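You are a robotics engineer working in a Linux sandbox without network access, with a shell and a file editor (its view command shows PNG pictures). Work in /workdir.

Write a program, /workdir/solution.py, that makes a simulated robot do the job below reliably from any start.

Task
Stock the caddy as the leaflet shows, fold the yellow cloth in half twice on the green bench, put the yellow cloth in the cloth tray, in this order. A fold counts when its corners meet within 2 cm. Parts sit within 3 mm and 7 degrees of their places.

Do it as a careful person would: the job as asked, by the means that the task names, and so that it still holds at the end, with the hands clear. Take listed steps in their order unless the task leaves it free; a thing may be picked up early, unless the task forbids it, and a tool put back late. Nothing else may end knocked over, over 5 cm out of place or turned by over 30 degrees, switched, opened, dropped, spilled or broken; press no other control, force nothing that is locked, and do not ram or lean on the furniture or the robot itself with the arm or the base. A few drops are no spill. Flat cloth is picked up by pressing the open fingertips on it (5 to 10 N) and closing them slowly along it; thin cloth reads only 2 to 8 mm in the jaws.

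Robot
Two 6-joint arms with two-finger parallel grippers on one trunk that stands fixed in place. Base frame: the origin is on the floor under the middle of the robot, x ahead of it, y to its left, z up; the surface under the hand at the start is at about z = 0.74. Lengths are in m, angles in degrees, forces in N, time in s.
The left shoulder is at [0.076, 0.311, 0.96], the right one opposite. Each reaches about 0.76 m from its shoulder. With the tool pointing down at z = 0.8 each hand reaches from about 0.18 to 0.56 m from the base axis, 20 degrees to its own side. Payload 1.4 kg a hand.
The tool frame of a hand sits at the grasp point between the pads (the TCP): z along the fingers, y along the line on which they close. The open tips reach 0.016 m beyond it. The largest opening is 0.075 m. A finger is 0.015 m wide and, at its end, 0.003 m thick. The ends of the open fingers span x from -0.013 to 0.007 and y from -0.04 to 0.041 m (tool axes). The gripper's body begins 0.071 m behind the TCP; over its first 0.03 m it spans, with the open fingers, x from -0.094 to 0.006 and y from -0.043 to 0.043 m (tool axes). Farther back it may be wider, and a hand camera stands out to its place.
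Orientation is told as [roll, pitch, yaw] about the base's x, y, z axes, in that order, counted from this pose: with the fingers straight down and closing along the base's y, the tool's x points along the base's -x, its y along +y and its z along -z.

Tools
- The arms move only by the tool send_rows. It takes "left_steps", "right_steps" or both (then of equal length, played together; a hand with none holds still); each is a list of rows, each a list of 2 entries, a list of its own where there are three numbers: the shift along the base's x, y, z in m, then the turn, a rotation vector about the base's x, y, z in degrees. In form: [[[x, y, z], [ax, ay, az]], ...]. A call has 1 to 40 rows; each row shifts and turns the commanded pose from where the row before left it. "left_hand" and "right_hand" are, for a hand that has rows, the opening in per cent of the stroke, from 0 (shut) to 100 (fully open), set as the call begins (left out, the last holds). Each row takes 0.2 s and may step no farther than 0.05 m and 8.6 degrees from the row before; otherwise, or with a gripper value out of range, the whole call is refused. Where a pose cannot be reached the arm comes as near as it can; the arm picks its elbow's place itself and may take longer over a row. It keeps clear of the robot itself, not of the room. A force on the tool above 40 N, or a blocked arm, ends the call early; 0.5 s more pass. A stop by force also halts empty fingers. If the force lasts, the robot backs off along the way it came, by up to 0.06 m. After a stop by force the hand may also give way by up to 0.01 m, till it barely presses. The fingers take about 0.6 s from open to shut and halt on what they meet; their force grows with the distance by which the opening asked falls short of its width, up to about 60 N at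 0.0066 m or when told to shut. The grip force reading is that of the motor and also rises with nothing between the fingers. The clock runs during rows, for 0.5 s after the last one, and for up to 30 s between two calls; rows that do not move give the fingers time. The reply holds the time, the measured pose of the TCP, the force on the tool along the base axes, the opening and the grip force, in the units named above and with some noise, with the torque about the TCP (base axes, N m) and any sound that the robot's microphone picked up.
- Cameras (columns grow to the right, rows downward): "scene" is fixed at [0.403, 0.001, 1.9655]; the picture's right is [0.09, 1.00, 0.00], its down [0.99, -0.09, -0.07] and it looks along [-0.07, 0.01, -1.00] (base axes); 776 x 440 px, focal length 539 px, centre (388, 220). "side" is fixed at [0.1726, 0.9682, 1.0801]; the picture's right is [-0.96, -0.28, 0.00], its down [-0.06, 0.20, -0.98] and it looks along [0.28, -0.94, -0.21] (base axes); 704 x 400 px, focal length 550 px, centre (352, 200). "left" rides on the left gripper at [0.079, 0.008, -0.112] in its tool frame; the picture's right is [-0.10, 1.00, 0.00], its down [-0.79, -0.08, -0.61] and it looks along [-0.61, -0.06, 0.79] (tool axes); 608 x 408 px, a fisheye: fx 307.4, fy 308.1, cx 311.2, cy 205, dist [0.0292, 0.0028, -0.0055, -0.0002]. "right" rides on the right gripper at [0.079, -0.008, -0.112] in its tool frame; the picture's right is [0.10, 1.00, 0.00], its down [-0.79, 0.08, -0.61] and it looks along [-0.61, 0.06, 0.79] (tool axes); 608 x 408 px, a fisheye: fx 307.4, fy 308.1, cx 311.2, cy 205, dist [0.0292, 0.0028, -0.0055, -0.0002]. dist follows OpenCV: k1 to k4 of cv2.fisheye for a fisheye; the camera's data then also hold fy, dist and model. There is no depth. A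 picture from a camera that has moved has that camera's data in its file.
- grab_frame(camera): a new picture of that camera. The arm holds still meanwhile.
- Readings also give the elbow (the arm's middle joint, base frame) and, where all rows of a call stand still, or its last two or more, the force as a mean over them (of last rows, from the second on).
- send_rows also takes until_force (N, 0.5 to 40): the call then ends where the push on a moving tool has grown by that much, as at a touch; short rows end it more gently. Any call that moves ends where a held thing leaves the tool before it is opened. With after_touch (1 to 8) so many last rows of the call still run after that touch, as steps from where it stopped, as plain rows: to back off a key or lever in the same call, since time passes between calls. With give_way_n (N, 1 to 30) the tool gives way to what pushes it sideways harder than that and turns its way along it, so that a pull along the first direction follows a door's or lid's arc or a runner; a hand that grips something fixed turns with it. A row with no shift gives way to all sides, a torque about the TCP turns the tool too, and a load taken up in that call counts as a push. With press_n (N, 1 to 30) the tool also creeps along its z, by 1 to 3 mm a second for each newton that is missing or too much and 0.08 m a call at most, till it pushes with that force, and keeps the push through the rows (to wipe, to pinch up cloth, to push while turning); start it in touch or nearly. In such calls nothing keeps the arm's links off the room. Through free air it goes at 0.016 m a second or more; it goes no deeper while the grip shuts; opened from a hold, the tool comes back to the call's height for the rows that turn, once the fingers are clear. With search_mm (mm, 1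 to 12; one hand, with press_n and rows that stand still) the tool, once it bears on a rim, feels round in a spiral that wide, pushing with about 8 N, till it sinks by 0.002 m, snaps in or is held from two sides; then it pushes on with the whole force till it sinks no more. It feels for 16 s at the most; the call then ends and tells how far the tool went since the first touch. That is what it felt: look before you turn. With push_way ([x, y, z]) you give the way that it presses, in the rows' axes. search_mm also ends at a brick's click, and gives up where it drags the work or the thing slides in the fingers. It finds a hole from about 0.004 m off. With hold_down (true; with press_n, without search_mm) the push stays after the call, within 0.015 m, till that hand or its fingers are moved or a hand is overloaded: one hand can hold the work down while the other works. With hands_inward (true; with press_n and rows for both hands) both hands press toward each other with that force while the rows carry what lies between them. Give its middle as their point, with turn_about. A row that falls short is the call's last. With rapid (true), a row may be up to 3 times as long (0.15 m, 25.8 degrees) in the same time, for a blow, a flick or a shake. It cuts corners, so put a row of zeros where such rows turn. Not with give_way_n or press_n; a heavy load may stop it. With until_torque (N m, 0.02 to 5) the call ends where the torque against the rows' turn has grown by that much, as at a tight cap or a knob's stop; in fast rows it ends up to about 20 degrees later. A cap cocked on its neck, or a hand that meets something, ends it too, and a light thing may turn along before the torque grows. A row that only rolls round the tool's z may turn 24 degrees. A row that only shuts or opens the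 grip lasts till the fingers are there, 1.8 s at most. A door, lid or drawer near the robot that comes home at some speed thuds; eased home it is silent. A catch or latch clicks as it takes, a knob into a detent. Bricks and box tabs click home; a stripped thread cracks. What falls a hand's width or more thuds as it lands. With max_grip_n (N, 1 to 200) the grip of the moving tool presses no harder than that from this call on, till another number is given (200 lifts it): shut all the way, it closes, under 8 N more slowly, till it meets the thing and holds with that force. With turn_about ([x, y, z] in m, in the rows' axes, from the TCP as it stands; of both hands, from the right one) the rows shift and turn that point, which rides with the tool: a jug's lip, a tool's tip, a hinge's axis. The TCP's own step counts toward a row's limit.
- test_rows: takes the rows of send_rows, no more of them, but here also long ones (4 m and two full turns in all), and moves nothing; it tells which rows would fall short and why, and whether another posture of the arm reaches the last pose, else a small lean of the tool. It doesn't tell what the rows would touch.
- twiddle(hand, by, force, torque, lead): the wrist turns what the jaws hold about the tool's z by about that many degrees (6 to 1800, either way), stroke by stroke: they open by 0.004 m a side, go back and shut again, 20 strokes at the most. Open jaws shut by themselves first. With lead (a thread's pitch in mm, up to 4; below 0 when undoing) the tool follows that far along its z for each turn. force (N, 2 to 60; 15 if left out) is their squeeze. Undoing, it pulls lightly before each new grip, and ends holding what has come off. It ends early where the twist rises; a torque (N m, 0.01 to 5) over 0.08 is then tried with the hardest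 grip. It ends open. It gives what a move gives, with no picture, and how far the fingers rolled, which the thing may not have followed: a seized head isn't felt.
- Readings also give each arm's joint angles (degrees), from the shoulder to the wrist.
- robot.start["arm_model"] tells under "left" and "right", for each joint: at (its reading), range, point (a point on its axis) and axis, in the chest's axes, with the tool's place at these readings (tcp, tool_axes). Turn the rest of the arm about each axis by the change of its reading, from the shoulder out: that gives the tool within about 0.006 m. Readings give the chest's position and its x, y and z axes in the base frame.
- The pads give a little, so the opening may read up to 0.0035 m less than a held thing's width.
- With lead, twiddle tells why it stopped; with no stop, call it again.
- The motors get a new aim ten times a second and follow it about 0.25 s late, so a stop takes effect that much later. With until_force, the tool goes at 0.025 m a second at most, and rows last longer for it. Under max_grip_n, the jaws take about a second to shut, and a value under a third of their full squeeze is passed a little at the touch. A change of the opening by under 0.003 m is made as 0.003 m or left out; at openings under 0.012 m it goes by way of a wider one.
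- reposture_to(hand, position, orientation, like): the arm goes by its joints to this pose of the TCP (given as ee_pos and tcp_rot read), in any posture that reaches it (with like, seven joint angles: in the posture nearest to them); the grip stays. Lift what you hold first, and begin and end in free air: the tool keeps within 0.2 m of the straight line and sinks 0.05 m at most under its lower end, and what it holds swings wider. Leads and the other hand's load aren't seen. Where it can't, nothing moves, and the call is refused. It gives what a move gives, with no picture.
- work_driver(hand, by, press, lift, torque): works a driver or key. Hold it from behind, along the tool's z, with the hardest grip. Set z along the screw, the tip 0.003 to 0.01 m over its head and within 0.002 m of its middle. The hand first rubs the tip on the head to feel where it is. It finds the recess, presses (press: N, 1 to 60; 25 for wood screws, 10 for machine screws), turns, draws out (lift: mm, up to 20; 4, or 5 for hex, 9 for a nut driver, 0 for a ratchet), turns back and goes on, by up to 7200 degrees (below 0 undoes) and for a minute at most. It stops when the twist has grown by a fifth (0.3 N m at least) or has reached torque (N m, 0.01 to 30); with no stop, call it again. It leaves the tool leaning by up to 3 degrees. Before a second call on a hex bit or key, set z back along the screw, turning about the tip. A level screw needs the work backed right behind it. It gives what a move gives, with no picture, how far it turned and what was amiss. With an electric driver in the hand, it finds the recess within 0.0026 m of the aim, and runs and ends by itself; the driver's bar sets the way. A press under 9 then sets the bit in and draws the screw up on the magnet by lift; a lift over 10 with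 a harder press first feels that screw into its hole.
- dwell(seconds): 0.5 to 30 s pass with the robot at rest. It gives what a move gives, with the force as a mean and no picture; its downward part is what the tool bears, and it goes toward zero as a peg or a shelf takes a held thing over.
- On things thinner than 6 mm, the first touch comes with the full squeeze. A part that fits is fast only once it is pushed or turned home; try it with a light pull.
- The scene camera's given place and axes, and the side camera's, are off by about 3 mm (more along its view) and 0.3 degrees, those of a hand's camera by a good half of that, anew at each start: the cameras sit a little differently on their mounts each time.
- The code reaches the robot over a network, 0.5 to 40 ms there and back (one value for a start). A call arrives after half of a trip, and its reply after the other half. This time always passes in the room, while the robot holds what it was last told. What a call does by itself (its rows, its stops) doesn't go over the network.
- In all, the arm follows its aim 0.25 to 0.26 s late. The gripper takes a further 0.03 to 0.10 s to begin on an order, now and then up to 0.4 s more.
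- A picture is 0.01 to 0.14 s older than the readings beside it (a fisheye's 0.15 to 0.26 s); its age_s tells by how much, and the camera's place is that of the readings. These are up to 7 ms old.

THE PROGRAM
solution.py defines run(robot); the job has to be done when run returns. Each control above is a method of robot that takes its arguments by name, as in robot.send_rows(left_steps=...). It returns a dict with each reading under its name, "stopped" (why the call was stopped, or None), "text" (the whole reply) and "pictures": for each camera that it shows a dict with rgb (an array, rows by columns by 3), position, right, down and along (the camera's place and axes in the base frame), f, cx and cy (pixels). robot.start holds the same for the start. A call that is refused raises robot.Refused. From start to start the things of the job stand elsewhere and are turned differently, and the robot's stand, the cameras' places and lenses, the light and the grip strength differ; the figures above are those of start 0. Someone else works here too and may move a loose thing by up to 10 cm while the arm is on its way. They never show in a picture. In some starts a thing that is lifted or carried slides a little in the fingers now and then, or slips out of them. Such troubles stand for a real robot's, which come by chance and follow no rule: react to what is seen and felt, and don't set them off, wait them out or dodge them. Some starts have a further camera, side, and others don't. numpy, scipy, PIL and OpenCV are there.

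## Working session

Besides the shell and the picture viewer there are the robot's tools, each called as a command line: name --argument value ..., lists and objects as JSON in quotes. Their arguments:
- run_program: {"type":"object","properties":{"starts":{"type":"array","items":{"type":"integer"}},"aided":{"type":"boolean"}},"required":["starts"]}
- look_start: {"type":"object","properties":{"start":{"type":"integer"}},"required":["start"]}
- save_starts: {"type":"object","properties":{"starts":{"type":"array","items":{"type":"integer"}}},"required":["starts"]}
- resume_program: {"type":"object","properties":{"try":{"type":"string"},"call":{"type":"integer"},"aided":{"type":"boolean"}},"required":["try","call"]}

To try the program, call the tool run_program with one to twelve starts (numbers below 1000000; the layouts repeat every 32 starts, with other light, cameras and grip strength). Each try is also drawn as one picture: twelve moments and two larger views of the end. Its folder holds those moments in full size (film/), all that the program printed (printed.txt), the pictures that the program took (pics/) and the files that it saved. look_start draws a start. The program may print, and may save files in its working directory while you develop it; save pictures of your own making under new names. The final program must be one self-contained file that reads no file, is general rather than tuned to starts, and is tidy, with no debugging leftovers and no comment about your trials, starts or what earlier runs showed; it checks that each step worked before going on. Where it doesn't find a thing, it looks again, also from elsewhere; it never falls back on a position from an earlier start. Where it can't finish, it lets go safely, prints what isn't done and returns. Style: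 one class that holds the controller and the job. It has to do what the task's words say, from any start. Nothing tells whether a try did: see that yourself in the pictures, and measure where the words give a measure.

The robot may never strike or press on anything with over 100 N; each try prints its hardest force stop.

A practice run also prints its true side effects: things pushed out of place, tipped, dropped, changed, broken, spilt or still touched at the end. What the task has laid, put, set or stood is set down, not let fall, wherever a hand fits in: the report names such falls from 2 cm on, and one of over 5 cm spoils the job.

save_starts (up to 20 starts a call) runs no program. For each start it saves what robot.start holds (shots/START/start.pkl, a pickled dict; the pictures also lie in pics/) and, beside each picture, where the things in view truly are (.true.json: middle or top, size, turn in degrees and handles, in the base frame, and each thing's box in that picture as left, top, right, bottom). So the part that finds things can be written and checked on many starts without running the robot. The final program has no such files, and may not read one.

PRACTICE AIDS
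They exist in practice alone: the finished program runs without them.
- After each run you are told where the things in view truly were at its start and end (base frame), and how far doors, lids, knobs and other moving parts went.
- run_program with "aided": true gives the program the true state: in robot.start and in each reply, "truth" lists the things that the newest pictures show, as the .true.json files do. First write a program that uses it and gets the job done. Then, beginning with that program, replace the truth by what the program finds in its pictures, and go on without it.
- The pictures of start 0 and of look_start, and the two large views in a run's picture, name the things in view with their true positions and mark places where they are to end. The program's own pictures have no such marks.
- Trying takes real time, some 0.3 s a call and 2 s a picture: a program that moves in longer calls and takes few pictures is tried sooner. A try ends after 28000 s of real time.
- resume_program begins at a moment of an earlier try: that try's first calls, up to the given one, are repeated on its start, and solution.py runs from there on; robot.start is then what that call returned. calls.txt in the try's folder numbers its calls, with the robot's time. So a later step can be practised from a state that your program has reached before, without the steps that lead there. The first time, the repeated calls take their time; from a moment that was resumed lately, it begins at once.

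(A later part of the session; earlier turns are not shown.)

View /workdir/v/a.png

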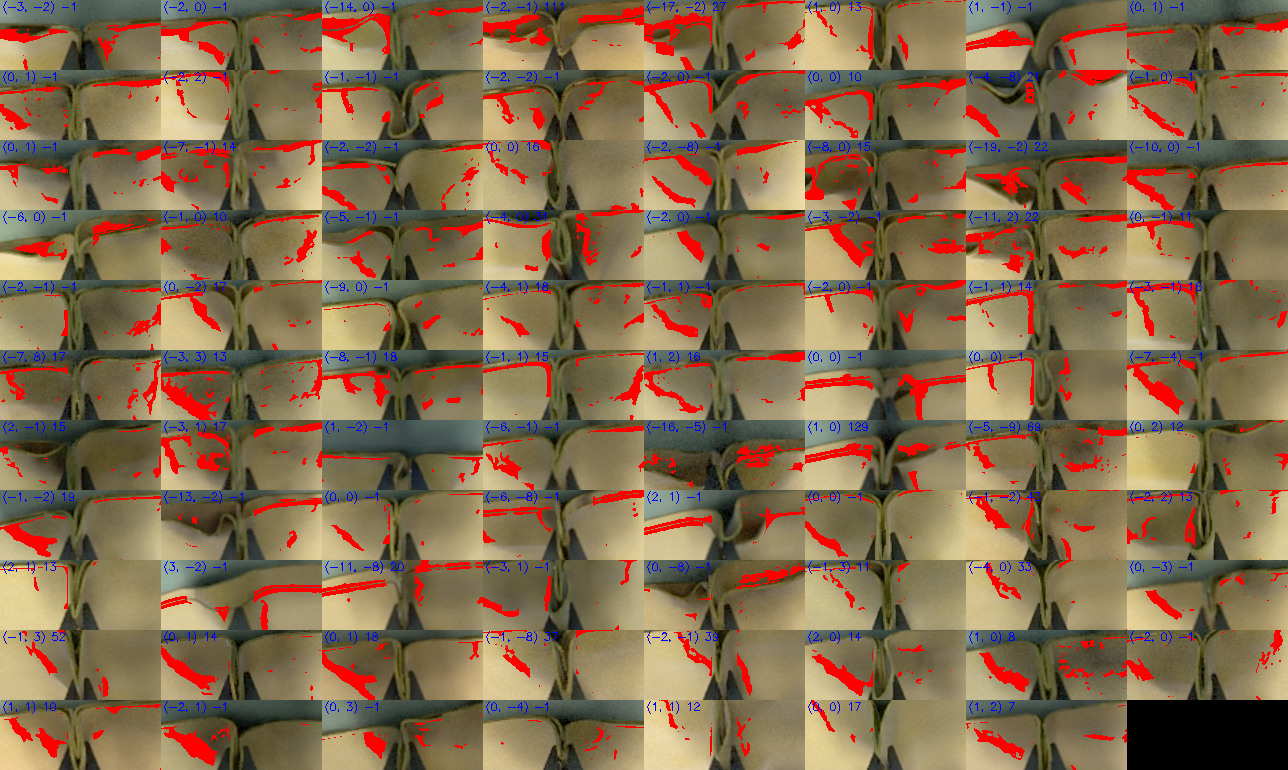

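```bash
cd /workdir/src; wc -l *.py; cat build.sh; cat c_core.py
```

```text
   413 a_geometry.py
   315 b_vision.py
   429 c_core.py
   364 d_caddy.py
   489 e_cloth.py
    33 f_main.py
  2043 total
#!/bin/bash
cd /workdir/src; cat a_*.py b_*.py c_*.py d_*.py e_*.py f_*.py > ../dev/main.py
if [ $# = 0 ]; then grep -vE '^\s*self\.(say\(|cl\(|say_info)' ../dev/main.py | sed 's/ and not self.redo()//' > ../solution.py
else cat ../dev/main.py $(for f in "$@"; do echo ../dev/$f; done) > ../solution.py; fi


# ---------------------------------------------------------------- the job

# The usual sizes and standard deviations of an arm's errors: joint offsets, play, sag for each m of lever,
# what wanders with the posture, and the twist of the camera on its mount.
ARM_ERRORS = np.array([[0, -1.55, 1.3, 0, 0, 0], [0.2, 0.1, 0.1, 0.1, 0.15, 0.2], [0, 3, -3.3, 5.5, 3, 0], [0] * 6, [0] * 6]) * DEG
ARM_DOUBT = np.array([[0.4 * DEG] * 6, [0.15 * DEG] * 5 + [0.4 * DEG], [0.01 * DEG] + [1.2 * DEG] * 2 + [3 * DEG] * 3,
                      [0.2 * DEG] * 6, [1.5 * MM] * 3 + [0.2 * DEG] * 3])
# The large offsets come in sets that turn the hand but hardly move its fingertips.
HAND_TURNS = np.array([[0, 2.0, -2.2, 2.8, 0, 0], [-0.7, 0, 0, 0, 1.7, 0], [-0.3, 0, 0, 0, 0, 2.5]]) * DEG
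SCENE_DOUBT = np.array([3 * MM, 3 * MM, 6 * MM] + [0.3 * DEG] * 3)
HAND_WEIGHT_AT = np.array([-0.035, 0.0, -0.1])
TIP = np.array([0.006, 0.0, FINGER_TIP])
STILL = [[0.0] * 3] * 2
# The headings at which an arm may rest, the right one clear of the wall, and the part of the bench to be kept in view.
PARKING = {"left": (80, 100, 120), "right": (-52,)}
WORK_AREA = lattice(np.arange(0.24, 0.66, 0.02), np.arange(-0.4, 0.55, 0.02), [TABLE])

SOCKET_PLAY = 1.35 * MM
# Grasps as (the fingers' tilt against the item's axis in degrees, how far the TCP stays off that axis in mm).
UPRIGHT_GRASPS = [(tilt, 0) for tilt in (10, 0, 16, 22, 28, 32, 36, 40, 44, 48, 54)]
LYING_GRASPS = [(tilt, back) for back in (2, 6, 10, 14) for tilt in (58, 64, -50, -56, 90, -90)]
# The way of an item's low edge into its socket, as (mm short of the wall, mm above the rim, share of the lean left).
ENTRY = ((4.5, 18, 1), (4.5, 6, 1), (4, -2, 1), (-3, -4.5, 1), (-4, -7, 0.85), (-3.5, -10, 0.4), (-1.5, -13, 0))

SHEET = 0.296
SIDE = {"left": 1, "right": -1}
WORK_PLACE = np.array([0.42, -0.04])
# By the number of folds made: how high the cloth's corners stand, in mm.
CORNER_HEIGHTS = ((2, 2, 2, 2), (10, 10, 4, 4), (14, 14, 9, 9))
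# Where in the cloth's frame the hands press to slide it, and by which share they move apart on the way.
SLIDING = (((-0.1, 0.11, 0), (-0.1, -0.11, 0)), 0.03), (((-0.105, 0.03, 0), (0.105, -0.025, 0)), 0.03)
SMOOTHING = ((-0.095, 0.04, 0), (0.095, 0.04, 0)), 0.32
# The pinch for each fold, with pairs for the left and the right hand: how far in from the edge and at which tilts the
# fingers press, how hard, to which opening they draw the cloth up, to which height they then ease off, the least that the
# jaws read with all layers between them, by how much the hands stretch the fold, and how far they open to undo the pinch.
PINCHES = (Bag(inset=(0.014, 0.014), tilts=(15, 22, 30, 38), push=10, opening=0.046, drawn=(0.016, 0.016), eased=(0.005, 0.005),
               least=(0.8 * MM, 0.8 * MM), stretch=0.008, spread=0.05),
           Bag(inset=(0.015, 0.024), tilts=(35,), push=12, opening=0.046, drawn=(0.024, 0.025), eased=(0.018, 0.006),
               least=(3.05 * MM, 1.5 * MM), stretch=0.003, spread=0.066))
# The opening of the hand that slides the folded cloth; a squeeze that lets cloth glide; what it reads on bunched cloth.
SLIDING_OPENING, GENTLE_GRIP, BUNCHED = 0.06, 5, 8.5 * MM
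# The doubled cloth's ridge: the heights to which the right hand first draws it and then lets it settle; how wide open the
# left one goes astride it, where from the place of its press, and how much deeper it then holds it.
RIDGE = Bag(heights=(0.057, 0.036), opening=0.054, clamp=(-0.005, -0.005, 0.016), deeper=0.012)
HANGING, LYING, WITHDRAWN = 0.16, 0.008, pose(-0.04 * UP)
# Towing: from the folded corner to the cloth's middle and to the finger on top; the height of the tow; how far past
# the tray's middle and to the left it ends, as the cloth lags and swings.
TOW = Bag(arm=0.105, depth=0.034, height=0.05, past=0.011, left=0.007)
SCOOP_ROLL = 8 * DEG


class Job:
    """Moves the arms, keeps track of the things, and does the steps of the job.

    A step that goes wrong raises RuntimeError; the loop round it looks again and tries anew.
    """

    def __init__(self, robot):
        self.robot = robot
        sizes = {"scene": 6, **dict.fromkeys(HANDS, ARM_DOUBT.size), **dict.fromkeys(KINDS, 6), "cloth": 12}
        ends = np.cumsum(list(sizes.values()))
        self.slot = {name: slice(end - size, end) for (name, size), end in zip(sizes.items(), ends)}
        self.errors = np.zeros(ends[-1])
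        self.doubt = np.diag(np.r_[SCENE_DOUBT, ARM_DOUBT.ravel(), ARM_DOUBT.ravel(), np.zeros(6 * len(KINDS) + 12)] ** 2)
        pictures = robot.start["pictures"]
        self.scene_pose = camera_pose(pictures["scene"])
        self.tone = dict.fromkeys(("scene", *HANDS), np.array([-0.2, -0.18, 4.6], np.float32))
        self.arms, self.things, self.leaflet, self.view, self.overview = {}, {}, None, None, None
        self.setbacks, self.bad_grasps = dict.fromkeys(ITEMS, 0), []
        self.cloth, self.cloth_yaw, self.ground = None, 0.0, TABLE
        self.folds, self.bad_pinches, self.rumpled = 0, 0, False
        for hand in HANDS:
            tool = read_tool(robot.start, hand)
            q = inverse(hand, tool)
            self.arms[hand] = Bag(q=q, aim=tool, way=np.zeros(6), slack=np.zeros(6), opening=STROKE,
                                  mount=inv(tool) @ camera_pose(pictures[hand]), parked=self.parking(hand, pictures["scene"]))
            self.errors[self.slot[hand]] = ARM_ERRORS.ravel()
            self.doubt[self.slot[hand], self.slot[hand]][:6, :6] += HAND_TURNS.T @ HAND_TURNS
            self.note_joints(hand, q)

    # ---- where things are

    def link_error(self, hand, errors, slack, lever):
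        offset, play, sag, wander, _ = errors[self.slot[hand]].reshape(5, 6)
        return offset - play * slack + sag * lever + wander

    def joints(self, hand, errors=None):
        """The true joint angles of an arm."""
        arm = self.arms[hand]
        return arm.q + self.link_error(hand, self.errors if errors is None else errors, arm.slack, arm.lever)

    def frame(self, name, errors=None):
        """The true pose of a hand's tool or of a thing; None is the base."""
        errors = self.errors if errors is None else errors
        if name is None:
            return np.eye(4)
        if name in HANDS:
            return forward(name, self.joints(name, errors))
        thing = self.things[name]
        return self.frame(thing.parent, errors) @ thing.local @ nudge(errors[self.slot[name]])

    def eye(self, camera, errors=None):
        errors = self.errors if errors is None else errors
        mounted = self.scene_pose if camera == "scene" else self.frame(camera, errors) @ self.arms[camera].mount
        return mounted @ nudge(errors[self.slot[camera]][-6:])

    def sensitivity(self, function, *names):
        """How the pose that function makes of the errors twists with each one that bears on the names."""
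        columns, names = set(), list(names)
        for name in filter(None, names):
            columns.update(range(len(self.errors))[self.slot[name]])
            names += [self.things[name].parent] if name in self.things else []
        now, matrix = function(self.errors), np.zeros((6, len(self.errors)))
        for column in columns:
            step = inv(now) @ function(self.errors + 1e-6 * (np.arange(len(self.errors)) == column))
            matrix[:, column] = step[[0, 1, 2, 2, 0, 1], [3, 3, 3, 1, 2, 0]] / 1e-6
        return matrix

    def enter(self, name, parent, frame, doubt):
        """Starts afresh on a thing that is at about this pose."""
        slot = self.slot[name]
        self.things[name] = Bag(parent=parent, local=inv(self.frame(parent)) @ frame, squash=np.eye(4))
        self.errors[slot] = self.doubt[slot] = self.doubt[:, slot] = 0
        self.doubt[slot, slot] = doubt

    def loosen(self, name, doubt):
        self.doubt[self.slot[name], self.slot[name]] += doubt

    def bodies(self, *but):
        return [(KINDS[name], self.frame(name)) for name in self.things if name not in but]

    def children(self, parent):
        return [name for name, thing in self.things.items() if thing.parent == parent]

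    # ---- looking

    def fit(self, name, frame, extra):
        """Fits a thing to the newest picture, starting from a pose that is in further doubt by extra."""
        def relative(errors):
            return inv(self.eye(view.camera, errors)) @ self.frame(name, errors)

        kind, view, thing = KINDS[name], self.view, self.things[name]
        thing.local, self.errors[self.slot[name]] = thing.local @ nudge(self.errors[self.slot[name]]), 0
        view.pose = self.eye(view.camera)
        sight = apply(inv(frame), view.pose[:3, 3]) - kind.middle
        if norm(project(view, apply(frame, kind.middle)) - view.centre) > 420 or view.camera in HANDS and norm(sight) > 0.42:
            return None
        matrix = self.sensitivity(relative, view.camera, name)
        blur = 0.3 * norm(sight) / view.focal[0]
        flaw = np.diag([blur ** 2] * 3 + [(blur / kind.reach) ** 2] * 3)
        flaw[:3, :3] += np.outer(sight, sight) * (2 * blur / kind.reach + 0.06 * (thing.parent == "left")) ** 2
        prior = matrix @ self.doubt @ matrix.T + extra + flaw
        fit = register(view, kind, frame @ thing.squash, prior, self.bodies(name))
        return fit and Bag(**vars(fit), start=frame, extra=extra, matrix=matrix, prior=prior, flaw=flaw, relative=relative)

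    def accept(self, name, fit):
        """Learns from a fit if it convinces."""
        thing = self.things[name]
        if not convincing(fit, 0.2 if thing.parent == "left" else 0.33) or fit.surprise > 6:
            self.view.missed |= {name} if fit and fit.share > 0.3 else set()
            return
        thing.local = inv(self.frame(thing.parent)) @ fit.start
        self.loosen(name, fit.extra)
        gain, found = self.doubt @ fit.matrix.T @ inv(fit.prior), fit.relative(self.errors) @ nudge(fit.twist)
        self.errors += gain @ fit.twist
        self.errors += gain @ (difference(fit.relative(self.errors), found) - fit.flaw @ inv(fit.prior) @ fit.twist)
        self.doubt -= gain @ (fit.prior - fit.covariance) @ gain.T
        self.doubt = (self.doubt + self.doubt.T) / 2
        self.view.seen[name], self.view.pose = fit, self.eye(self.view.camera)

    def learn(self, miss, noise, *names):
        """Learns that a length, which miss makes of the errors, is about zero. False if that cannot be."""
        slope = self.sensitivity(lambda errors: pose((miss(errors), 0, 0)), *names)[0]
        spread = slope @ self.doubt @ slope + noise ** 2
        if miss(self.errors) ** 2 > 16 * spread:
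            return False
        gain = self.doubt @ slope / spread
        self.errors -= gain * miss(self.errors)
        self.doubt -= np.outer(gain, gain) * spread
        return True

    def take_picture(self, camera):
        """Takes a picture. One from a hand is older than its readings, so it is taken anew while the arm still sways."""
        for _ in range(4):
            picture = self.robot.grab_frame(camera=camera)["pictures"][camera]
            if camera not in HANDS:
                break
            before, tool = forward(camera, self.arms[camera].q), camera_pose(picture) @ inv(self.arms[camera].mount)
            self.note_joints(camera, inverse(camera, tool))
            if norm((tool - before)[:3, 3]) < 1.5 * MM:
                break
            self.robot.dwell(seconds=0.5)
        view = self.view = view_of(picture, self.tone[camera])
        self.tone[camera], view.pose, view.camera, view.seen, view.missed = view.tone, self.eye(camera), camera, {}, set()
        hulls = [self.leaflet] if camera == "scene" and self.leaflet is not None else []
        for hand, arm in self.arms.items():
            if hand == camera:
                view.shade = 0.8
                own = hand_hulls(arm.gap)
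                hulls += [apply(self.frame(hand), hull) for hull in own[:1] + own[len(HAND_BOXES):]]
            else:
                hulls += arm_hulls(hand, self.joints(hand), arm.gap)
        mask_out(view, hulls)

    def look(self, camera):
        """Takes a picture and measures the known things in it. Gives the names of those seen."""
        self.take_picture(camera)
        for name in KINDS:
            if name in self.children(camera):
                self.measure_held(name)
            elif name in self.things and self.things[name].parent != "left":
                self.measure(name)
        return set(self.view.seen)

    def measure(self, name):
        frame = self.frame(name)
        self.accept(name, self.fit(name, frame, resting_doubt(frame, 0.25 * MM, 0.1 * DEG, tipping=0)))

    def held(self, name):
        """The left tool's pose in the frame of an item."""
        return inv(self.frame(name)) @ self.frame("left")

    def sliding_doubt(self, name, slide, swing):
        """The covariance of the twist of a held item that may have slid down the pads and swung between them."""
        grasp, up = self.held(name), self.frame(name)[2, :3]
        hinges = grasp[:3, 1] * swing, np.cross(grasp[:3, 1], UP) * swing * 0.1 * ITEMS[name].round
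        twists = np.array([np.r_[slide * way, 0, 0, 0] for way in (up, 0.15 * np.cross(up, grasp[:3, 1]), 0.05 * grasp[:3, 1])]
                          + [np.r_[np.cross(grasp[:3, 3], hinge), hinge] for hinge in hinges])
        return twists.T @ twists

    def measure_held(self, name):
        """Measures the item in the left hand. It counts as slid or, after a touch, as swung only if that fits clearly better."""
        def merit(fit):
            return (fit.edges + fit.quality) / 2 if fit and fit.surprise < 6 else 0

        frame, tool, thing = self.frame(name), self.frame("left"), self.things[name]
        best = self.fit(name, frame, self.sliding_doubt(name, 0.1 * MM, 0.1 * DEG))
        bar = max(merit(best) + 0.08, 0.75 * thing.quality)
        if merit(best) < (thing.quality - 0.03 if thing.quality else 0.58):
            guesses = [(drop, 0, self.sliding_doubt(name, 4 * MM, 1.5 * DEG)) for drop in (0, 9, 18, 28, 40)]
            guesses += [(0, swing, self.sliding_doubt(name, MM, 6 * DEG)) for swing in (8, -8, 16, -16, 26, -26) if thing.touched]
            for drop, swing, doubt in guesses:
                fit = self.fit(name, shifted(tool @ pose(rotation=rot_y(swing * DEG)) @ inv(tool) @ frame, -drop * MM * UP), doubt)
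                if convincing(fit, 0.2) and merit(fit) - 0.002 * (drop + abs(swing)) > bar:
                    self.say("SLID", drop, swing, fit.twist * (1000, 1000, 1000, 57, 57, 57), "%.2f %.2f %.2f" % (thing.quality, merit(best), merit(fit)))
                    best, bar = fit, merit(fit) - 0.002 * (drop + abs(swing))
        self.accept(name, best)
        if name in self.view.seen:
            thing.quality = max(thing.quality, merit(best))

    def find(self, name, within=None, lying=False, better_than=0.0):
        """Searches the newest picture for a thing on the bench: everywhere, or within a distance of its last place."""
        step = (8 if name in ("caddy", "tray") else 5) * MM
        if within is not None:
            places = apply(self.frame(name), KINDS[name].middle)[:2] + lattice(*[np.arange(-within, within, step)] * 2)
        else:
            places = lattice(np.arange(0.18, 0.82, step), np.arange(-0.78 if name == "tray" else -0.2, 0.75, step))
        if self.leaflet is not None:
            foot = (self.leaflet[1] - self.leaflet[0])[:2]
            along, behind = ((places - self.leaflet[:2, :2].mean(0)) @ rot_z(bearing(foot))[:2, :2]).T
            places = places[(behind < -0.01) | (abs(along) > norm(foot) / 2 + 0.02)]
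        fit = detect(self.view, KINDS[name], places, self.bodies(name, *self.children(name)), lying)
        if fit is None or fit.quality < better_than:
            return False
        yaw = 0 if KINDS[name].round and not lying else 5 * DEG
        self.enter(name, None, fit.pose, resting_doubt(fit.pose, 10 * MM, yaw))
        self.measure(name)
        return True

    # ---- moving

    def note_joints(self, hand, q, turned_at=None):
        """Takes in a new reading of the motors; turned_at is where each one last set out in its present way."""
        arm, wander = self.arms[hand], self.slot[hand].start + 18 + np.arange(6)
        play = np.maximum(self.errors[self.slot[hand]][6:12], 0.1 * DEG)
        since, slack = turned_at or (arm.q, arm.slack)
        kept = np.exp(-norm(q - arm.q) / (30 * DEG))
        self.errors[wander] *= kept
        self.doubt[wander] *= kept
        self.doubt[:, wander] *= kept
        self.doubt[wander, wander] += (1 - kept ** 2) * ARM_DOUBT[3] ** 2 + (0.05 * DEG) ** 2
        arm.q, arm.slack = q, np.clip(slack + (q - since) / play, -1, 1)
        arm.lever = -levers(hand, q, HAND_WEIGHT_AT)[:, 2]
        arm.gap = getattr(arm, "gap", STROKE)

    def note_reply(self, reply, turned_at=None):
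        for hand, arm in self.arms.items():
            self.note_joints(hand, inverse(hand, read_tool(reply, hand)), (turned_at or {}).get(hand))
            arm.gap, arm.force = reply[hand + "_finger_gap"], np.array(reply[hand + "_ft_force"])

    def take_aim(self, hand):
        """Makes the commanded pose, which is unknown at first and after a stop, the present one."""
        arm = self.arms[hand]
        arm.aim = forward(hand, arm.q)
        angles = Rotation.from_matrix(arm.aim[:3, :3] @ FINGERS_DOWN).as_euler("xyz", degrees=True)
        try:
            self.note_reply(self.robot.reposture_to(hand=hand, position=arm.aim[:3, 3].tolist(), orientation=angles.tolist()))
        except self.robot.Refused:
            pass

    def send(self, rows, turned_at=None, fumbling=False, **options):
        """Plays rows, given for each hand. A call that ends early is a setback, unless fumbling fingers just lose touch."""
        count = len(next(iter(rows.values())))
        for first in range(0, count, 40):
            reply = self.robot.send_rows(**{hand + "_steps": steps[first:first + 40] for hand, steps in rows.items()},
                                         **options)
            if reply["stopped"] or "out of reach" in reply["text"]:
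                short = np.array(re.findall(r"short by ([\d.]+) m and ([\d.]+) degrees", reply["text"]), float)
                cut_off = reply["stopped"] or first + 40 < count or not short.size or (short > (0.008, 6)).any()
                self.note_reply(reply)
                for hand in rows:
                    if cut_off or f"{hand} hand out of reach" in reply["text"]:
                        self.take_aim(hand)
                if cut_off and not (fumbling and "left the tool" in (reply["stopped"] or "")):
                    raise RuntimeError(reply["stopped"] or "a pose is out of reach")
                return
        self.note_reply(reply, turned_at)

    def follow(self, paths, pace=0.04, push=None, pushing=False, settle=1, **options):
        """Moves the hands together through equally many true joint angles, by at most pace in a row, and eases them to rest.

        The commands lead the joints by their friction and play. push gives the force that each
        hand's fingertips are to bear on something at the end or, with pushing, all along.
        """
        aims, turned_at = {}, {}
        for hand, path in paths.items():
            arm, before = self.arms[hand], self.joints(hand)
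            since, slack, aims[hand] = arm.q.copy(), arm.slack.copy(), [arm.aim]
            for q in path:
                way = np.clip(arm.way + (q - before) / (0.08 * DEG), -1, 1)
                motors = q - self.link_error(hand, self.errors, way, -levers(hand, q, HAND_WEIGHT_AT)[:, 2])
                turning = (way * arm.way < 0) & (q is not path[0])
                since[turning], slack[turning] = (before - q + motors)[turning], arm.way[turning]
                arm.way, before = way, q
                lead = JOINT_LAG * way
                if push is not None and (pushing or q is path[-1]):
                    lead = lead + levers(hand, q, TIP) @ push[hand] / JOINT_STIFFNESS
                aims[hand].append(forward(hand, motors + lead))
            arm.aim, turned_at[hand] = aims[hand][-1], (since, slack)
        sweeps = np.max([abs(np.diff([inverse(hand, aim) for aim in aims[hand]], axis=0))[:, :4].max(1) for hand in paths], 0)
        rows = {hand: [] for hand in paths}
        for k, sweep in enumerate(sweeps):
            steps = {hand: row_between(aims[hand][k], aims[hand][k + 1]) for hand in paths}
            joint_pace = min(5 * DEG + sweeps[k + 1:].sum() / 3, 10 * DEG)
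            count = int(max(max(norm(shift) / pace, norm(spin) / 8, sweep / joint_pace) for shift, spin in steps.values())) + 1
            for hand, step in steps.items():
                rows[hand] += [(step / count).tolist()] * count
        self.send({hand: steps + [STILL] * settle for hand, steps in rows.items()}, turned_at, **options)

    def move(self, goals, **options):
        """Moves the hands straight to true poses."""
        count = int(max(norm(goal[:3, 3] - self.frame(hand)[:3, 3]) for hand, goal in goals.items()) / 0.03) + 1
        self.follow({hand: straight(hand, self.frame(hand), goal, count) for hand, goal in goals.items()}, **options)

    def grip(self, openings, force=200, rows=2, **options):
        for hand, opening in openings.items():
            self.arms[hand].opening = min(opening, STROKE)
        self.send({hand: [STILL] * rows for hand in openings}, max_grip_n=force, **options,
                  **{hand + "_hand": 100 * self.arms[hand].opening / STROKE for hand in openings})

    def obstacles(self, *but):
        """Points on everything that stands on the bench."""
        points = [apply(self.frame(name), KINDS[name].points) for name, thing in self.things.items()
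                  if name not in but and thing.parent not in HANDS]
        if self.leaflet is not None:
            points += [midpoints(low, high, 0.02) for low, high in
                       zip(np.linspace(*self.leaflet[:2], 22), np.linspace(*self.leaflet[2:], 22))]
        return np.concatenate(points + [np.zeros((1, 3))])

    def room(self, hand, tool, obstacles):
        """The clearance of a hand, and of what it carries, at a pose."""
        near = obstacles[norm(obstacles - tool[:3, 3], axis=1) < 0.22]
        gaps = [hand_distance(apply(inv(tool), near), self.arms[hand].gap).min(initial=1),
                apply(tool, hand_corners(self.arms[hand].gap))[:, 2].min() - TABLE]
        for name in self.children(hand):
            carried = tool @ inv(self.frame(hand)) @ self.frame(name)
            gaps += [distance(KINDS[name].shape, apply(inv(carried), near)).min(initial=1),
                     apply(carried, KINDS[name].points)[:, 2].min() - TABLE]
        return min(gaps)

    def way_to(self, hand, goal):
        """Joint angles up from here, across as low as is clear of the things, and down to the goal."""
        start, obstacles, best = self.frame(hand), self.obstacles(), None
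        for height in np.arange(min(start[2, 3], goal[2, 3]), 1.06, 0.02):
            ends = [shifted(end, max(height - end[2, 3], 0) * UP) for end in (start, goal)]
            first, last = (inverse(hand, end) for end in ends)
            across = np.linspace(first, last, int(abs(last - first).max() / (5 * DEG)) + 2)
            tools = [forward(hand, q) for q in across]
            spare = min(min(self.room(hand, tool, obstacles) - 0.022, body_margin(hand, tool) + 0.005) for tool in tools)
            if best is None or spare > best[0]:
                rise = straight(hand, start, ends[0]) if height > start[2, 3] else []
                descent = straight(hand, ends[1], goal) if height > goal[2, 3] else []
                best = spare, rise + list(across[1:]) + descent
            if spare > 0:
                break
        return best[1]

    def travel(self, goals):
        """Takes the hands to true poses over everything that stands in between."""
        for hand in goals:
            if norm((self.arms[hand].aim - forward(hand, self.arms[hand].q))[:3, 3]) > 0.022:
                self.take_aim(hand)
        paths = {hand: self.way_to(hand, goal) for hand, goal in goals.items()}
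        count = max(len(path) for path in paths.values())
        self.follow({hand: path + [path[-1].copy() for _ in range(count - len(path))] for hand, path in paths.items()})

    def parking(self, hand, picture):
        """The pose beside its shoulder in which an arm is best out of the way of the camera that took this picture."""
        def hiding(tool):
            view = view_of(picture, self.tone["scene"])
            mask_out(view, arm_hulls(hand, inverse(hand, tool), STROKE))
            return int(20 * (1 - sample(view.clear, project(view, WORK_AREA)).mean()))

        return min((pose(SHOULDER[hand] + 0.23 * heading_vector(heading * DEG) + 0.02 * UP, leaning(heading * DEG, 10 * DEG))
                    for heading in PARKING[hand]), key=hiding)

    def park(self, *hands):
        self.travel({hand: self.arms[hand].parked for hand in hands})

    def peer(self, hand, place, side=0.0):
        """Looks at a place on the bench from above, with the fingers just beyond it and out of the way."""
        toward = place - SHOULDER[hand]
        tilt, short = (np.interp(norm(toward[:2]), (0.42, 0.62), span) for span in ((10 * DEG, 30 * DEG), (0.03, 0.12)))
        heading = bearing(toward) + side
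        position = SHOULDER[hand] + np.clip(norm(toward[:2]) - short, 0.25, 0.55) * heading_vector(heading) - 0.04 * UP
        self.travel({hand: pose(position, leaning(heading, tilt))})
        return self.look(hand)
```

```bash
cd /workdir/src; cat d_caddy.py
```

```text
    # ---- finding the things

    def look_from_above(self):
        """Parks the arms and brings all that the scene camera shows up to date."""
        self.park(*HANDS)
        seen = self.look("scene")
        for name in KINDS:
            if name in self.things and name not in seen and self.things[name].parent is None:
                self.find(name, within=0.14) or self.find(name)
            elif name not in self.things:
                self.find(name)
            if name == "tray" and self.leaflet is None:
                self.leaflet = find_leaflet(self.view, self.bodies())
                mask_out(self.view, [] if self.leaflet is None else [self.leaflet])
        self.overview = self.view

    def search_for(self, name):
        """Finds a thing that is not where it was: from above, then with a hand from several sides."""
        hand = "right" if name == "tray" else "left"
        last = self.frame(name)[:3, 3] if name in self.things else None
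        if name in ITEMS:
            self.things.pop(name, None)
        if not self.children(hand):
            self.look_from_above()
            if name in self.view.seen or name in ITEMS and self.find(name, lying=True):
                return
        places = [] if last is None else [(last, 0.0), (last, 0.35), (last, -0.35)]
        places += [(SHOULDER[hand] + reach * heading_vector(angle * DEG), 0.0)
                   for reach in (0.3, 0.5) for angle in (30, 0, -20 if hand == "right" else -30)]
        for place, side in places:
            if name in self.peer(hand, place, side) or self.find(name) or name in ITEMS and self.find(name, lying=True):
                return
        raise RuntimeError(f"the {name} is nowhere to be seen")

    def confirm(self, hand, name):
        """Looks with a hand. True if the thing is where it was thought, False if it had to be found anew."""
        lying = not self.upright(name)
        if name in self.look(hand):
            quality = self.view.seen[name].quality
            return name not in ITEMS or quality > 0.7 or not self.find(name, 0.015, lying, better_than=quality + 0.1)
        if not self.find(name, 0.14, lying):
            self.search_for(name)
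        return False

    def upright(self, name):
        return self.frame(name)[2, 2] > 0.9

    # ---- choosing how to hold an item

    def socket(self, name):
        return self.frame("caddy") @ pose(np.r_[ITEMS[name].socket, FLOOR] * MM)

    @staticmethod
    def width(name, grasp):
        """An item's width between the fingers, which grasp it at this pose in its own frame."""
        kind = ITEMS[name]
        return 2 * (kind.half.max() if kind.round else abs(grasp[:2, 1]) @ kind.half)

    def best_placing(self, name, seat, grasp, obstacles):
        """The least strain with which a grasp sets an item on a seat, and the item's turn about its axis for that."""
        spins = [pose(rotation=rot_z(angle * DEG)) for angle in range(0, 360, 10 if ITEMS[name].round else 180)]
        strains = [strain_of("left", seat @ spin @ grasp, self.width(name, grasp) + 8 * MM, obstacles) for spin in spins]
        return min(strains), spins[np.argmin(strains)]

    @staticmethod
    def grasps(name, upright):
        """Groups of grasps in an item's frame, which hold it alike but for its symmetry, each with its strain."""
        kind = ITEMS[name]
        for hold, (tilt, back) in itertools.product(kind.holds, UPRIGHT_GRASPS if upright else LYING_GRASPS):
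            for headings in [np.arange(0, 360, 10)] if kind.round else [(0, 180), (90, 270)]:
                group = [pose((hold * UP - back * np.sign(tilt) * heading_vector(heading * DEG)) * MM,
                              leaning(heading * DEG, tilt * DEG)) for heading in headings]
                if hand_distance(apply(inv(group[0]), kind.points), STROKE).min() > 2 * MM:
                    yield group, (((tilt - 12) / 35) ** 2 if upright else (back / 8) ** 2) + abs(hold - kind.holds[0]) / 8

    def distrust(self, tool):
        """The strain of a grasp that is like one that has failed."""
        return sum(8 * np.exp(-norm(difference(tool, bad) / ([0.03] * 3 + [30 * DEG] * 3)) ** 2) for bad in self.bad_grasps)

    def plan(self, name, start, seat):
        """The least strain with which an item goes from start to seat in one grasp, and that grasp."""
        obstacles = self.obstacles(name)
        best = Bag(strain=np.inf, grasp=None, seat=seat)
        for group, strain in self.grasps(name, min(start[2, 2], seat[2, 2]) > 0.9):
            if strain < best.strain:
                strain += self.best_placing(name, seat, group[0], obstacles)[0]
            if strain < best.strain:
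                opening = self.width(name, group[0]) + 16 * MM
                strains = [strain + strain_of("left", start @ grasp, opening, obstacles) + self.distrust(start @ grasp) for grasp in group]
                if min(strains) < best.strain:
                    best.strain, best.grasp = min(strains), group[np.argmin(strains)]
        return best

    def free_spots(self, name):
        """A few places on the bench, apart from each other, where the left hand has room to set an item down."""
        places = lattice(np.arange(0.2, 0.7, 0.02), np.arange(-0.2, 0.7, 0.02))
        room = np.minimum(room_map(self.overview, "bench")(places) + 0.025, 0.1)
        room = np.minimum(room, cKDTree(self.obstacles(name)[:, :2]).query(places)[0])
        reach = norm(places - SHOULDER["left"][:2], axis=1)
        merit = np.where((room > 0.055) & (places[:, 0] > 0.25) & (reach < 0.5), room - 0.3 * abs(reach - 0.36), -1)
        spots = []
        while len(spots) < 3 and merit.max() > -1:
            spots.append(np.r_[places[merit.argmax()], 0])
            merit[norm(places - spots[-1][:2], axis=1) < 0.1] = -1
        return spots

    def stopovers(self, name, lying=False):
        """Poses on the bench, each with the strain that it takes to get the item from there into its socket."""
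        options = []
        for spot in self.free_spots(name):
            standing = [shifted(frame, spot) for frame in resting(ITEMS[name], False)[::4]]
            standing = [(seat, self.plan(name, seat, self.socket(name)).strain) for seat in standing]
            if lying:
                seat, strain = min(standing, key=lambda option: option[1])
                laid = [shifted(frame, spot) for frame in resting(ITEMS[name], True)[::3]]
                standing = [(frame, strain + self.plan(name, frame, seat).strain) for frame in laid]
            options += [option for option in standing if option[1] < np.inf]
        return options

    def route(self, name):
        """The next move of an item: into its socket if that is easy, else to a stopover on the bench."""
        start = self.frame(name)
        direct = self.plan(name, start, self.socket(name))
        moves = [(direct.strain, Bag(grasp=direct.grasp, seat=None))] if self.upright(name) else []
        for lying in (False,) if self.upright(name) else (False, True):
            if min((strain for strain, _ in moves), default=np.inf) > (8 if self.upright(name) else 30):
                for seat, onward in self.stopovers(name, lying):
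                    move = self.plan(name, start, seat)
                    moves.append((move.strain + onward + 4, move))
        strain, move = min(moves, key=lambda option: option[0], default=(np.inf, None))
        if strain == np.inf:
            raise RuntimeError(f"there is no way to take hold of the {name}")
        return move

    # ---- stocking the caddy

    def pick(self, name, grasp):
        """Takes an item off the bench. False if it has moved meanwhile, so that the grasp must be chosen anew."""
        def goal(height):
            return shifted(self.frame(name) @ grasp, height * UP)

        width, planned = self.width(name, grasp), goal(0)
        self.grip({"left": width + 16 * MM})
        self.bad_grasps.append(planned)
        self.travel({"left": goal(0.075)})
        for height in (0.04, 0.0):
            if not self.confirm("left", name) or norm(goal(0)[:3, 3] - planned[:3, 3]) > 0.012:
                self.bad_grasps.pop()
                return False
            self.move({"left": goal(height)}, pace=0.015)
        for _ in range(3):
            if name not in self.look("left"):
                raise RuntimeError(f"the {name} is not between the fingers")
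            if norm(goal(0)[:3, 3] - self.frame("left")[:3, 3]) < 3.5 * MM:
                break
            self.move({"left": goal(0)})
        self.grip({"left": 0}, force=ITEMS[name].squeeze, rows=5)
        if not 0.7 * width - 2 * MM < self.arms["left"].gap < width + 5 * MM:
            raise RuntimeError(f"the fingers did not close on the {name}")
        self.bad_grasps.pop()
        self.attach(name)
        self.look("left")
        self.move({"left": shifted(self.frame("left"), 0.03 * UP)}, pace=0.015)
        self.check_hold(name)
        return True

    def attach(self, name):
        """From now on the item rides with the left hand, whose pads have centred and squared it."""
        def local(errors):
            return inv(self.frame("left", errors)) @ self.frame(name, errors)

        kind, gap, closing, change = ITEMS[name], self.arms["left"].gap, self.held(name)[:3, 1], np.eye(len(self.errors))
        squash = pose(rotation=np.eye(3) - max(1 - (gap + MM) / self.width(name, self.held(name)), 0) * np.outer(closing, closing))
        change[self.slot[name]] = self.sensitivity(local, name, "left")
        self.things[name] = Bag(parent="left", local=local(self.errors), squash=squash, gap=gap, quality=0, touched=False, tries=0)
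        self.errors[self.slot[name]], self.doubt = 0, change @ self.doubt @ change.T
        shoves = np.array([np.r_[3 * MM * closing, 0, 0, 0], np.r_[0, 0, 0, 3 * DEG * np.cross(closing, UP)],
                           np.r_[0, 0, 0, 4 * DEG * UP * (not kind.round)]])
        self.loosen(name, shoves.T @ shoves + self.sliding_doubt(name, 0.5 * MM, DEG))
        for point in [0 * UP, kind.height * UP] + [0.03 * np.cross(np.round(closing), UP)] * (not kind.round):
            self.learn(lambda errors: apply(local(errors), point)[1], 0.4 * MM, name)

    def check_hold(self, name):
        """Looks with the left hand, makes sure that it still holds the item, and gives the names of the things seen."""
        seen = self.look("left")
        if self.arms["left"].gap < self.things[name].gap - (6 if name in seen else 2.5) * MM:
            raise RuntimeError(f"the {name} has slipped")
        return seen

    def let_go(self, name, parent, seat):
        """Opens the fingers from an item that rests on a seat, and draws them up."""
        self.grip({"left": self.width(name, self.held(name)) + 8 * MM}, rows=3)
        self.enter(name, parent, seat, resting_doubt(seat, (0.7 if parent else 3) * MM, 1 * DEG))
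        self.move({"left": shifted(self.frame("left"), 0.06 * UP)}, pace=0.015)

    def set_down(self, name, seat=None):
        """Sets the held item on the bench: on the seat if it can, else where it is easiest to carry on from."""
        def options():
            yield [] if seat is None else [(seat, 0)]
            yield self.stopovers(name)
            yield self.stopovers(name, lying=True)
            yield [(shifted(frame, spot), 9 * lying) for spot in self.free_spots(name)
                   for lying in (False, True) for frame in resting(ITEMS[name], lying)[::3]]

        for seats in options():
            placings = [(*self.best_placing(name, place, self.held(name), self.obstacles()), place, onward) for place, onward in seats]
            strain, spin, place, _ = min(placings, key=lambda placing: placing[0] + placing[3], default=[np.inf] * 4)
            if strain < np.inf:
                break
        else:
            raise RuntimeError(f"there is no room to set the {name} down")
        self.travel({"left": shifted(place @ spin, 0.045 * UP) @ self.held(name)})
        for height in (0.02, 0.006, -0.002):
            self.check_hold(name)
            self.move({"left": shifted(place @ spin, height * UP) @ self.held(name)}, pace=0.008)
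        self.check_hold(name)
        self.let_go(name, None, shifted(place @ spin, (self.frame(name) - place)[:3, 3] * (1, 1, 0)))

    @staticmethod
    def entry(name, lean):
        """An item's poses in its socket's frame as it goes in with its top leaning: low edge first, to the wall, then upright."""
        toward = unit(lean) if ITEMS[name].round else np.sign(lean)
        edge = toward * np.r_[ITEMS[name].foot, 0]
        return [pose(edge + (RIM - FLOOR + height) * MM * UP - inset * MM * toward, turn(share * np.cross(UP, lean))) @ pose(-edge)
                for inset, height, share in ENTRY]

    def leans(self, name, spin):
        """The ways to lean the held item into its socket, the easiest first."""
        kind, grasp, obstacles, options = ITEMS[name], spin @ self.held(name), self.obstacles(), []
        steepest = np.r_[np.arccos(kind.foot / (kind.foot + SOCKET_PLAY)), 0]
        ways = (grasp[:3, 1] * (1, 1, 0)) @ np.array([rot_z(k * np.pi / 4) for k in range(8)]) if kind.round else lattice((-1, 1), (-1, 1), [0])
        for share, way in itertools.product((0.6, 0.35), ways):
            lean = share * steepest * way
            strain = max(strain_of("left", self.socket(name) @ step @ grasp, self.arms["left"].gap, obstacles) for step in self.entry(name, lean)[1:5:2])
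            options += [(strain + 20 * (0.6 - share), lean)] if strain < np.inf else []
        return [lean for _, lean in sorted(options, key=lambda option: option[0])] or [1e-3 * ways[0]]

    def lower(self, name, steps, pace):
        """Takes the held item through poses in its socket's frame, and gives how high its foot then is above the floor."""
        self.carry({"left": [self.socket(name) @ step @ self.held(name) for step in steps]}, pace=pace)
        for _ in range(2):
            self.check_hold(name)
            if "caddy" not in self.view.missed:
                return self.frame(name)[2, 3] - self.socket(name)[2, 3]
            self.note_reply(self.robot.dwell(seconds=0.5))
            self.loosen("caddy", resting_doubt(self.frame("caddy"), 3 * MM, 1.5 * DEG, tipping=0))
        raise RuntimeError("the caddy has been moved")

    def thread(self, name, spin, lean):
        """Tries once to bring the held item's foot into its socket. If it stays outside, lifts it off the rim."""
        steps = [step @ spin for step in self.entry(name, lean)]
        self.lower(name, steps[:1], 0.012)
        self.lower(name, steps[1:2], 0.008)
        self.things[name].touched = True
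        if self.lower(name, steps[2:], 0.004) < (RIM - FLOOR - 6) * MM and name in self.view.seen:
            return True
        self.lower(name, [shifted(spin, (RIM - FLOOR + 15) * MM * UP)], 0.012)
        return False

    def insert(self, name):
        """Puts the held item into its socket, or on the bench if that cannot be done with this hold."""
        thing = self.things[name]
        thing.tries += 1
        for searched in (False, True):
            strain, spin = self.best_placing(name, self.socket(name), self.held(name), self.obstacles())
            if strain == np.inf or thing.tries > 3 or not thing.quality:
                return self.set_down(name)
            self.travel({"left": shifted(self.socket(name) @ spin, (RIM - FLOOR + 30) * MM * UP) @ self.held(name)})
            if "caddy" in self.check_hold(name) or searched or self.confirm("left", "caddy"):
                break
        for attempt in range(5):
            if strain_of("left", self.socket(name) @ spin @ self.held(name), self.arms["left"].gap, self.obstacles()) == np.inf:
                return
            leans = self.leans(name, spin)
            if self.thread(name, spin, leans[attempt % len(leans)]):
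                break
        else:
            thing.tries += 2
            raise RuntimeError(f"the {name} does not enter its socket")
        if not any(self.lower(name, [shifted(spin, -push * UP)], 0.007) < spare
                   for push, spare in ((0.002, 0.002), (0.005, 0.003), (0.008, 0.008))):
            raise RuntimeError(f"the {name} does not reach the bottom of its socket")
        self.let_go(name, "caddy", self.socket(name) @ spin)
        if name not in self.look("left") and name in self.view.missed:
            self.trace(name)

    def stocked(self, name):
        return name in self.children("caddy")

    def trace(self, name):
        """Finds out where an item that has left the fingers is: in its socket, or somewhere on the bench."""
        self.enter(name, "caddy", self.socket(name), resting_doubt(self.socket(name), 0.7 * MM, 1 * DEG))
        for side in (0, 0.4, -0.4):
            self.peer("left", self.socket(name)[:3, 3], side)
            if convincing(self.view.seen.get(name), 0.45):
                return
        self.search_for(name)

    def regain(self, name):
        """After a setback: lifts the hand clear, and finds out whether it still holds the item or where that is."""
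        arm, carried = self.arms["left"], name in self.children("left")
        if carried:
            self.grip({"left": 0}, force=ITEMS[name].squeeze, rows=8, fumbling=True)
        if not carried or arm.gap < 3 * MM:
            self.grip({"left": max(arm.gap + 12 * MM, 0.03)})
        elif arm.gap < self.things[name].gap - 2.5 * MM:
            vars(self.things[name]).update(gap=arm.gap, squash=np.eye(4), quality=0)
        if self.frame("left")[2, 3] < TABLE + 0.19:
            self.move({"left": shifted(self.frame("left"), 0.04 * UP)}, pace=0.015)
        if carried and not arm.opening:
            self.check_hold(name)
        elif carried or self.stocked(name) or name not in self.things:
            self.trace(name)

    def stock(self, name):
        """Brings an item into its socket from wherever it is."""
        upset = False
        for _ in range(14):
            try:
                if self.setbacks[name] > 5:
                    break
                if upset:
                    self.regain(name)
                upset = False
                if name not in self.things:
                    self.search_for(name)
                if self.stocked(name):
                    return
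                if self.children("left"):
                    self.insert(name)
                    continue
                move = self.route(name)
                if self.pick(name, move.grasp) and move.seat is not None:
                    self.set_down(name, move.seat)
            except RuntimeError as trouble:
                print(f"Setback: {trouble}.")
                upset = True
                self.setbacks[name] += 1 if name in self.things else 3
        if self.children("left"):
            self.set_down(name)

    def stock_caddy(self):
        """Stocks the caddy in the leaflet's steps. Within a step the far sockets come first, which leaves most room."""
        self.look_from_above()
        for name in KINDS:
            if name not in self.things:
                self.attempt(self.search_for, name)
        if "caddy" not in self.things:
            raise RuntimeError("the caddy is missing")
        for side in (0.3, -0.3):
            self.peer("left", self.frame("caddy")[:3, 3], side)
        for _ in range(2):
            if all(map(self.stocked, ITEMS)):
                return
            for step in LEAFLET_STEPS:
                for name in sorted(step, key=lambda name: -norm(self.socket(name)[:2, 3] - SHOULDER["left"][:2])):
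                    self.stock(name)
            self.look_from_above()
            for name in [name for name in self.children("caddy") if name not in self.view.seen]:
                self.attempt(self.trace, name)
        missing = [name for name in ITEMS if not self.stocked(name)]
        if missing:
            raise RuntimeError("it lacks the " + " and the ".join(missing))
```

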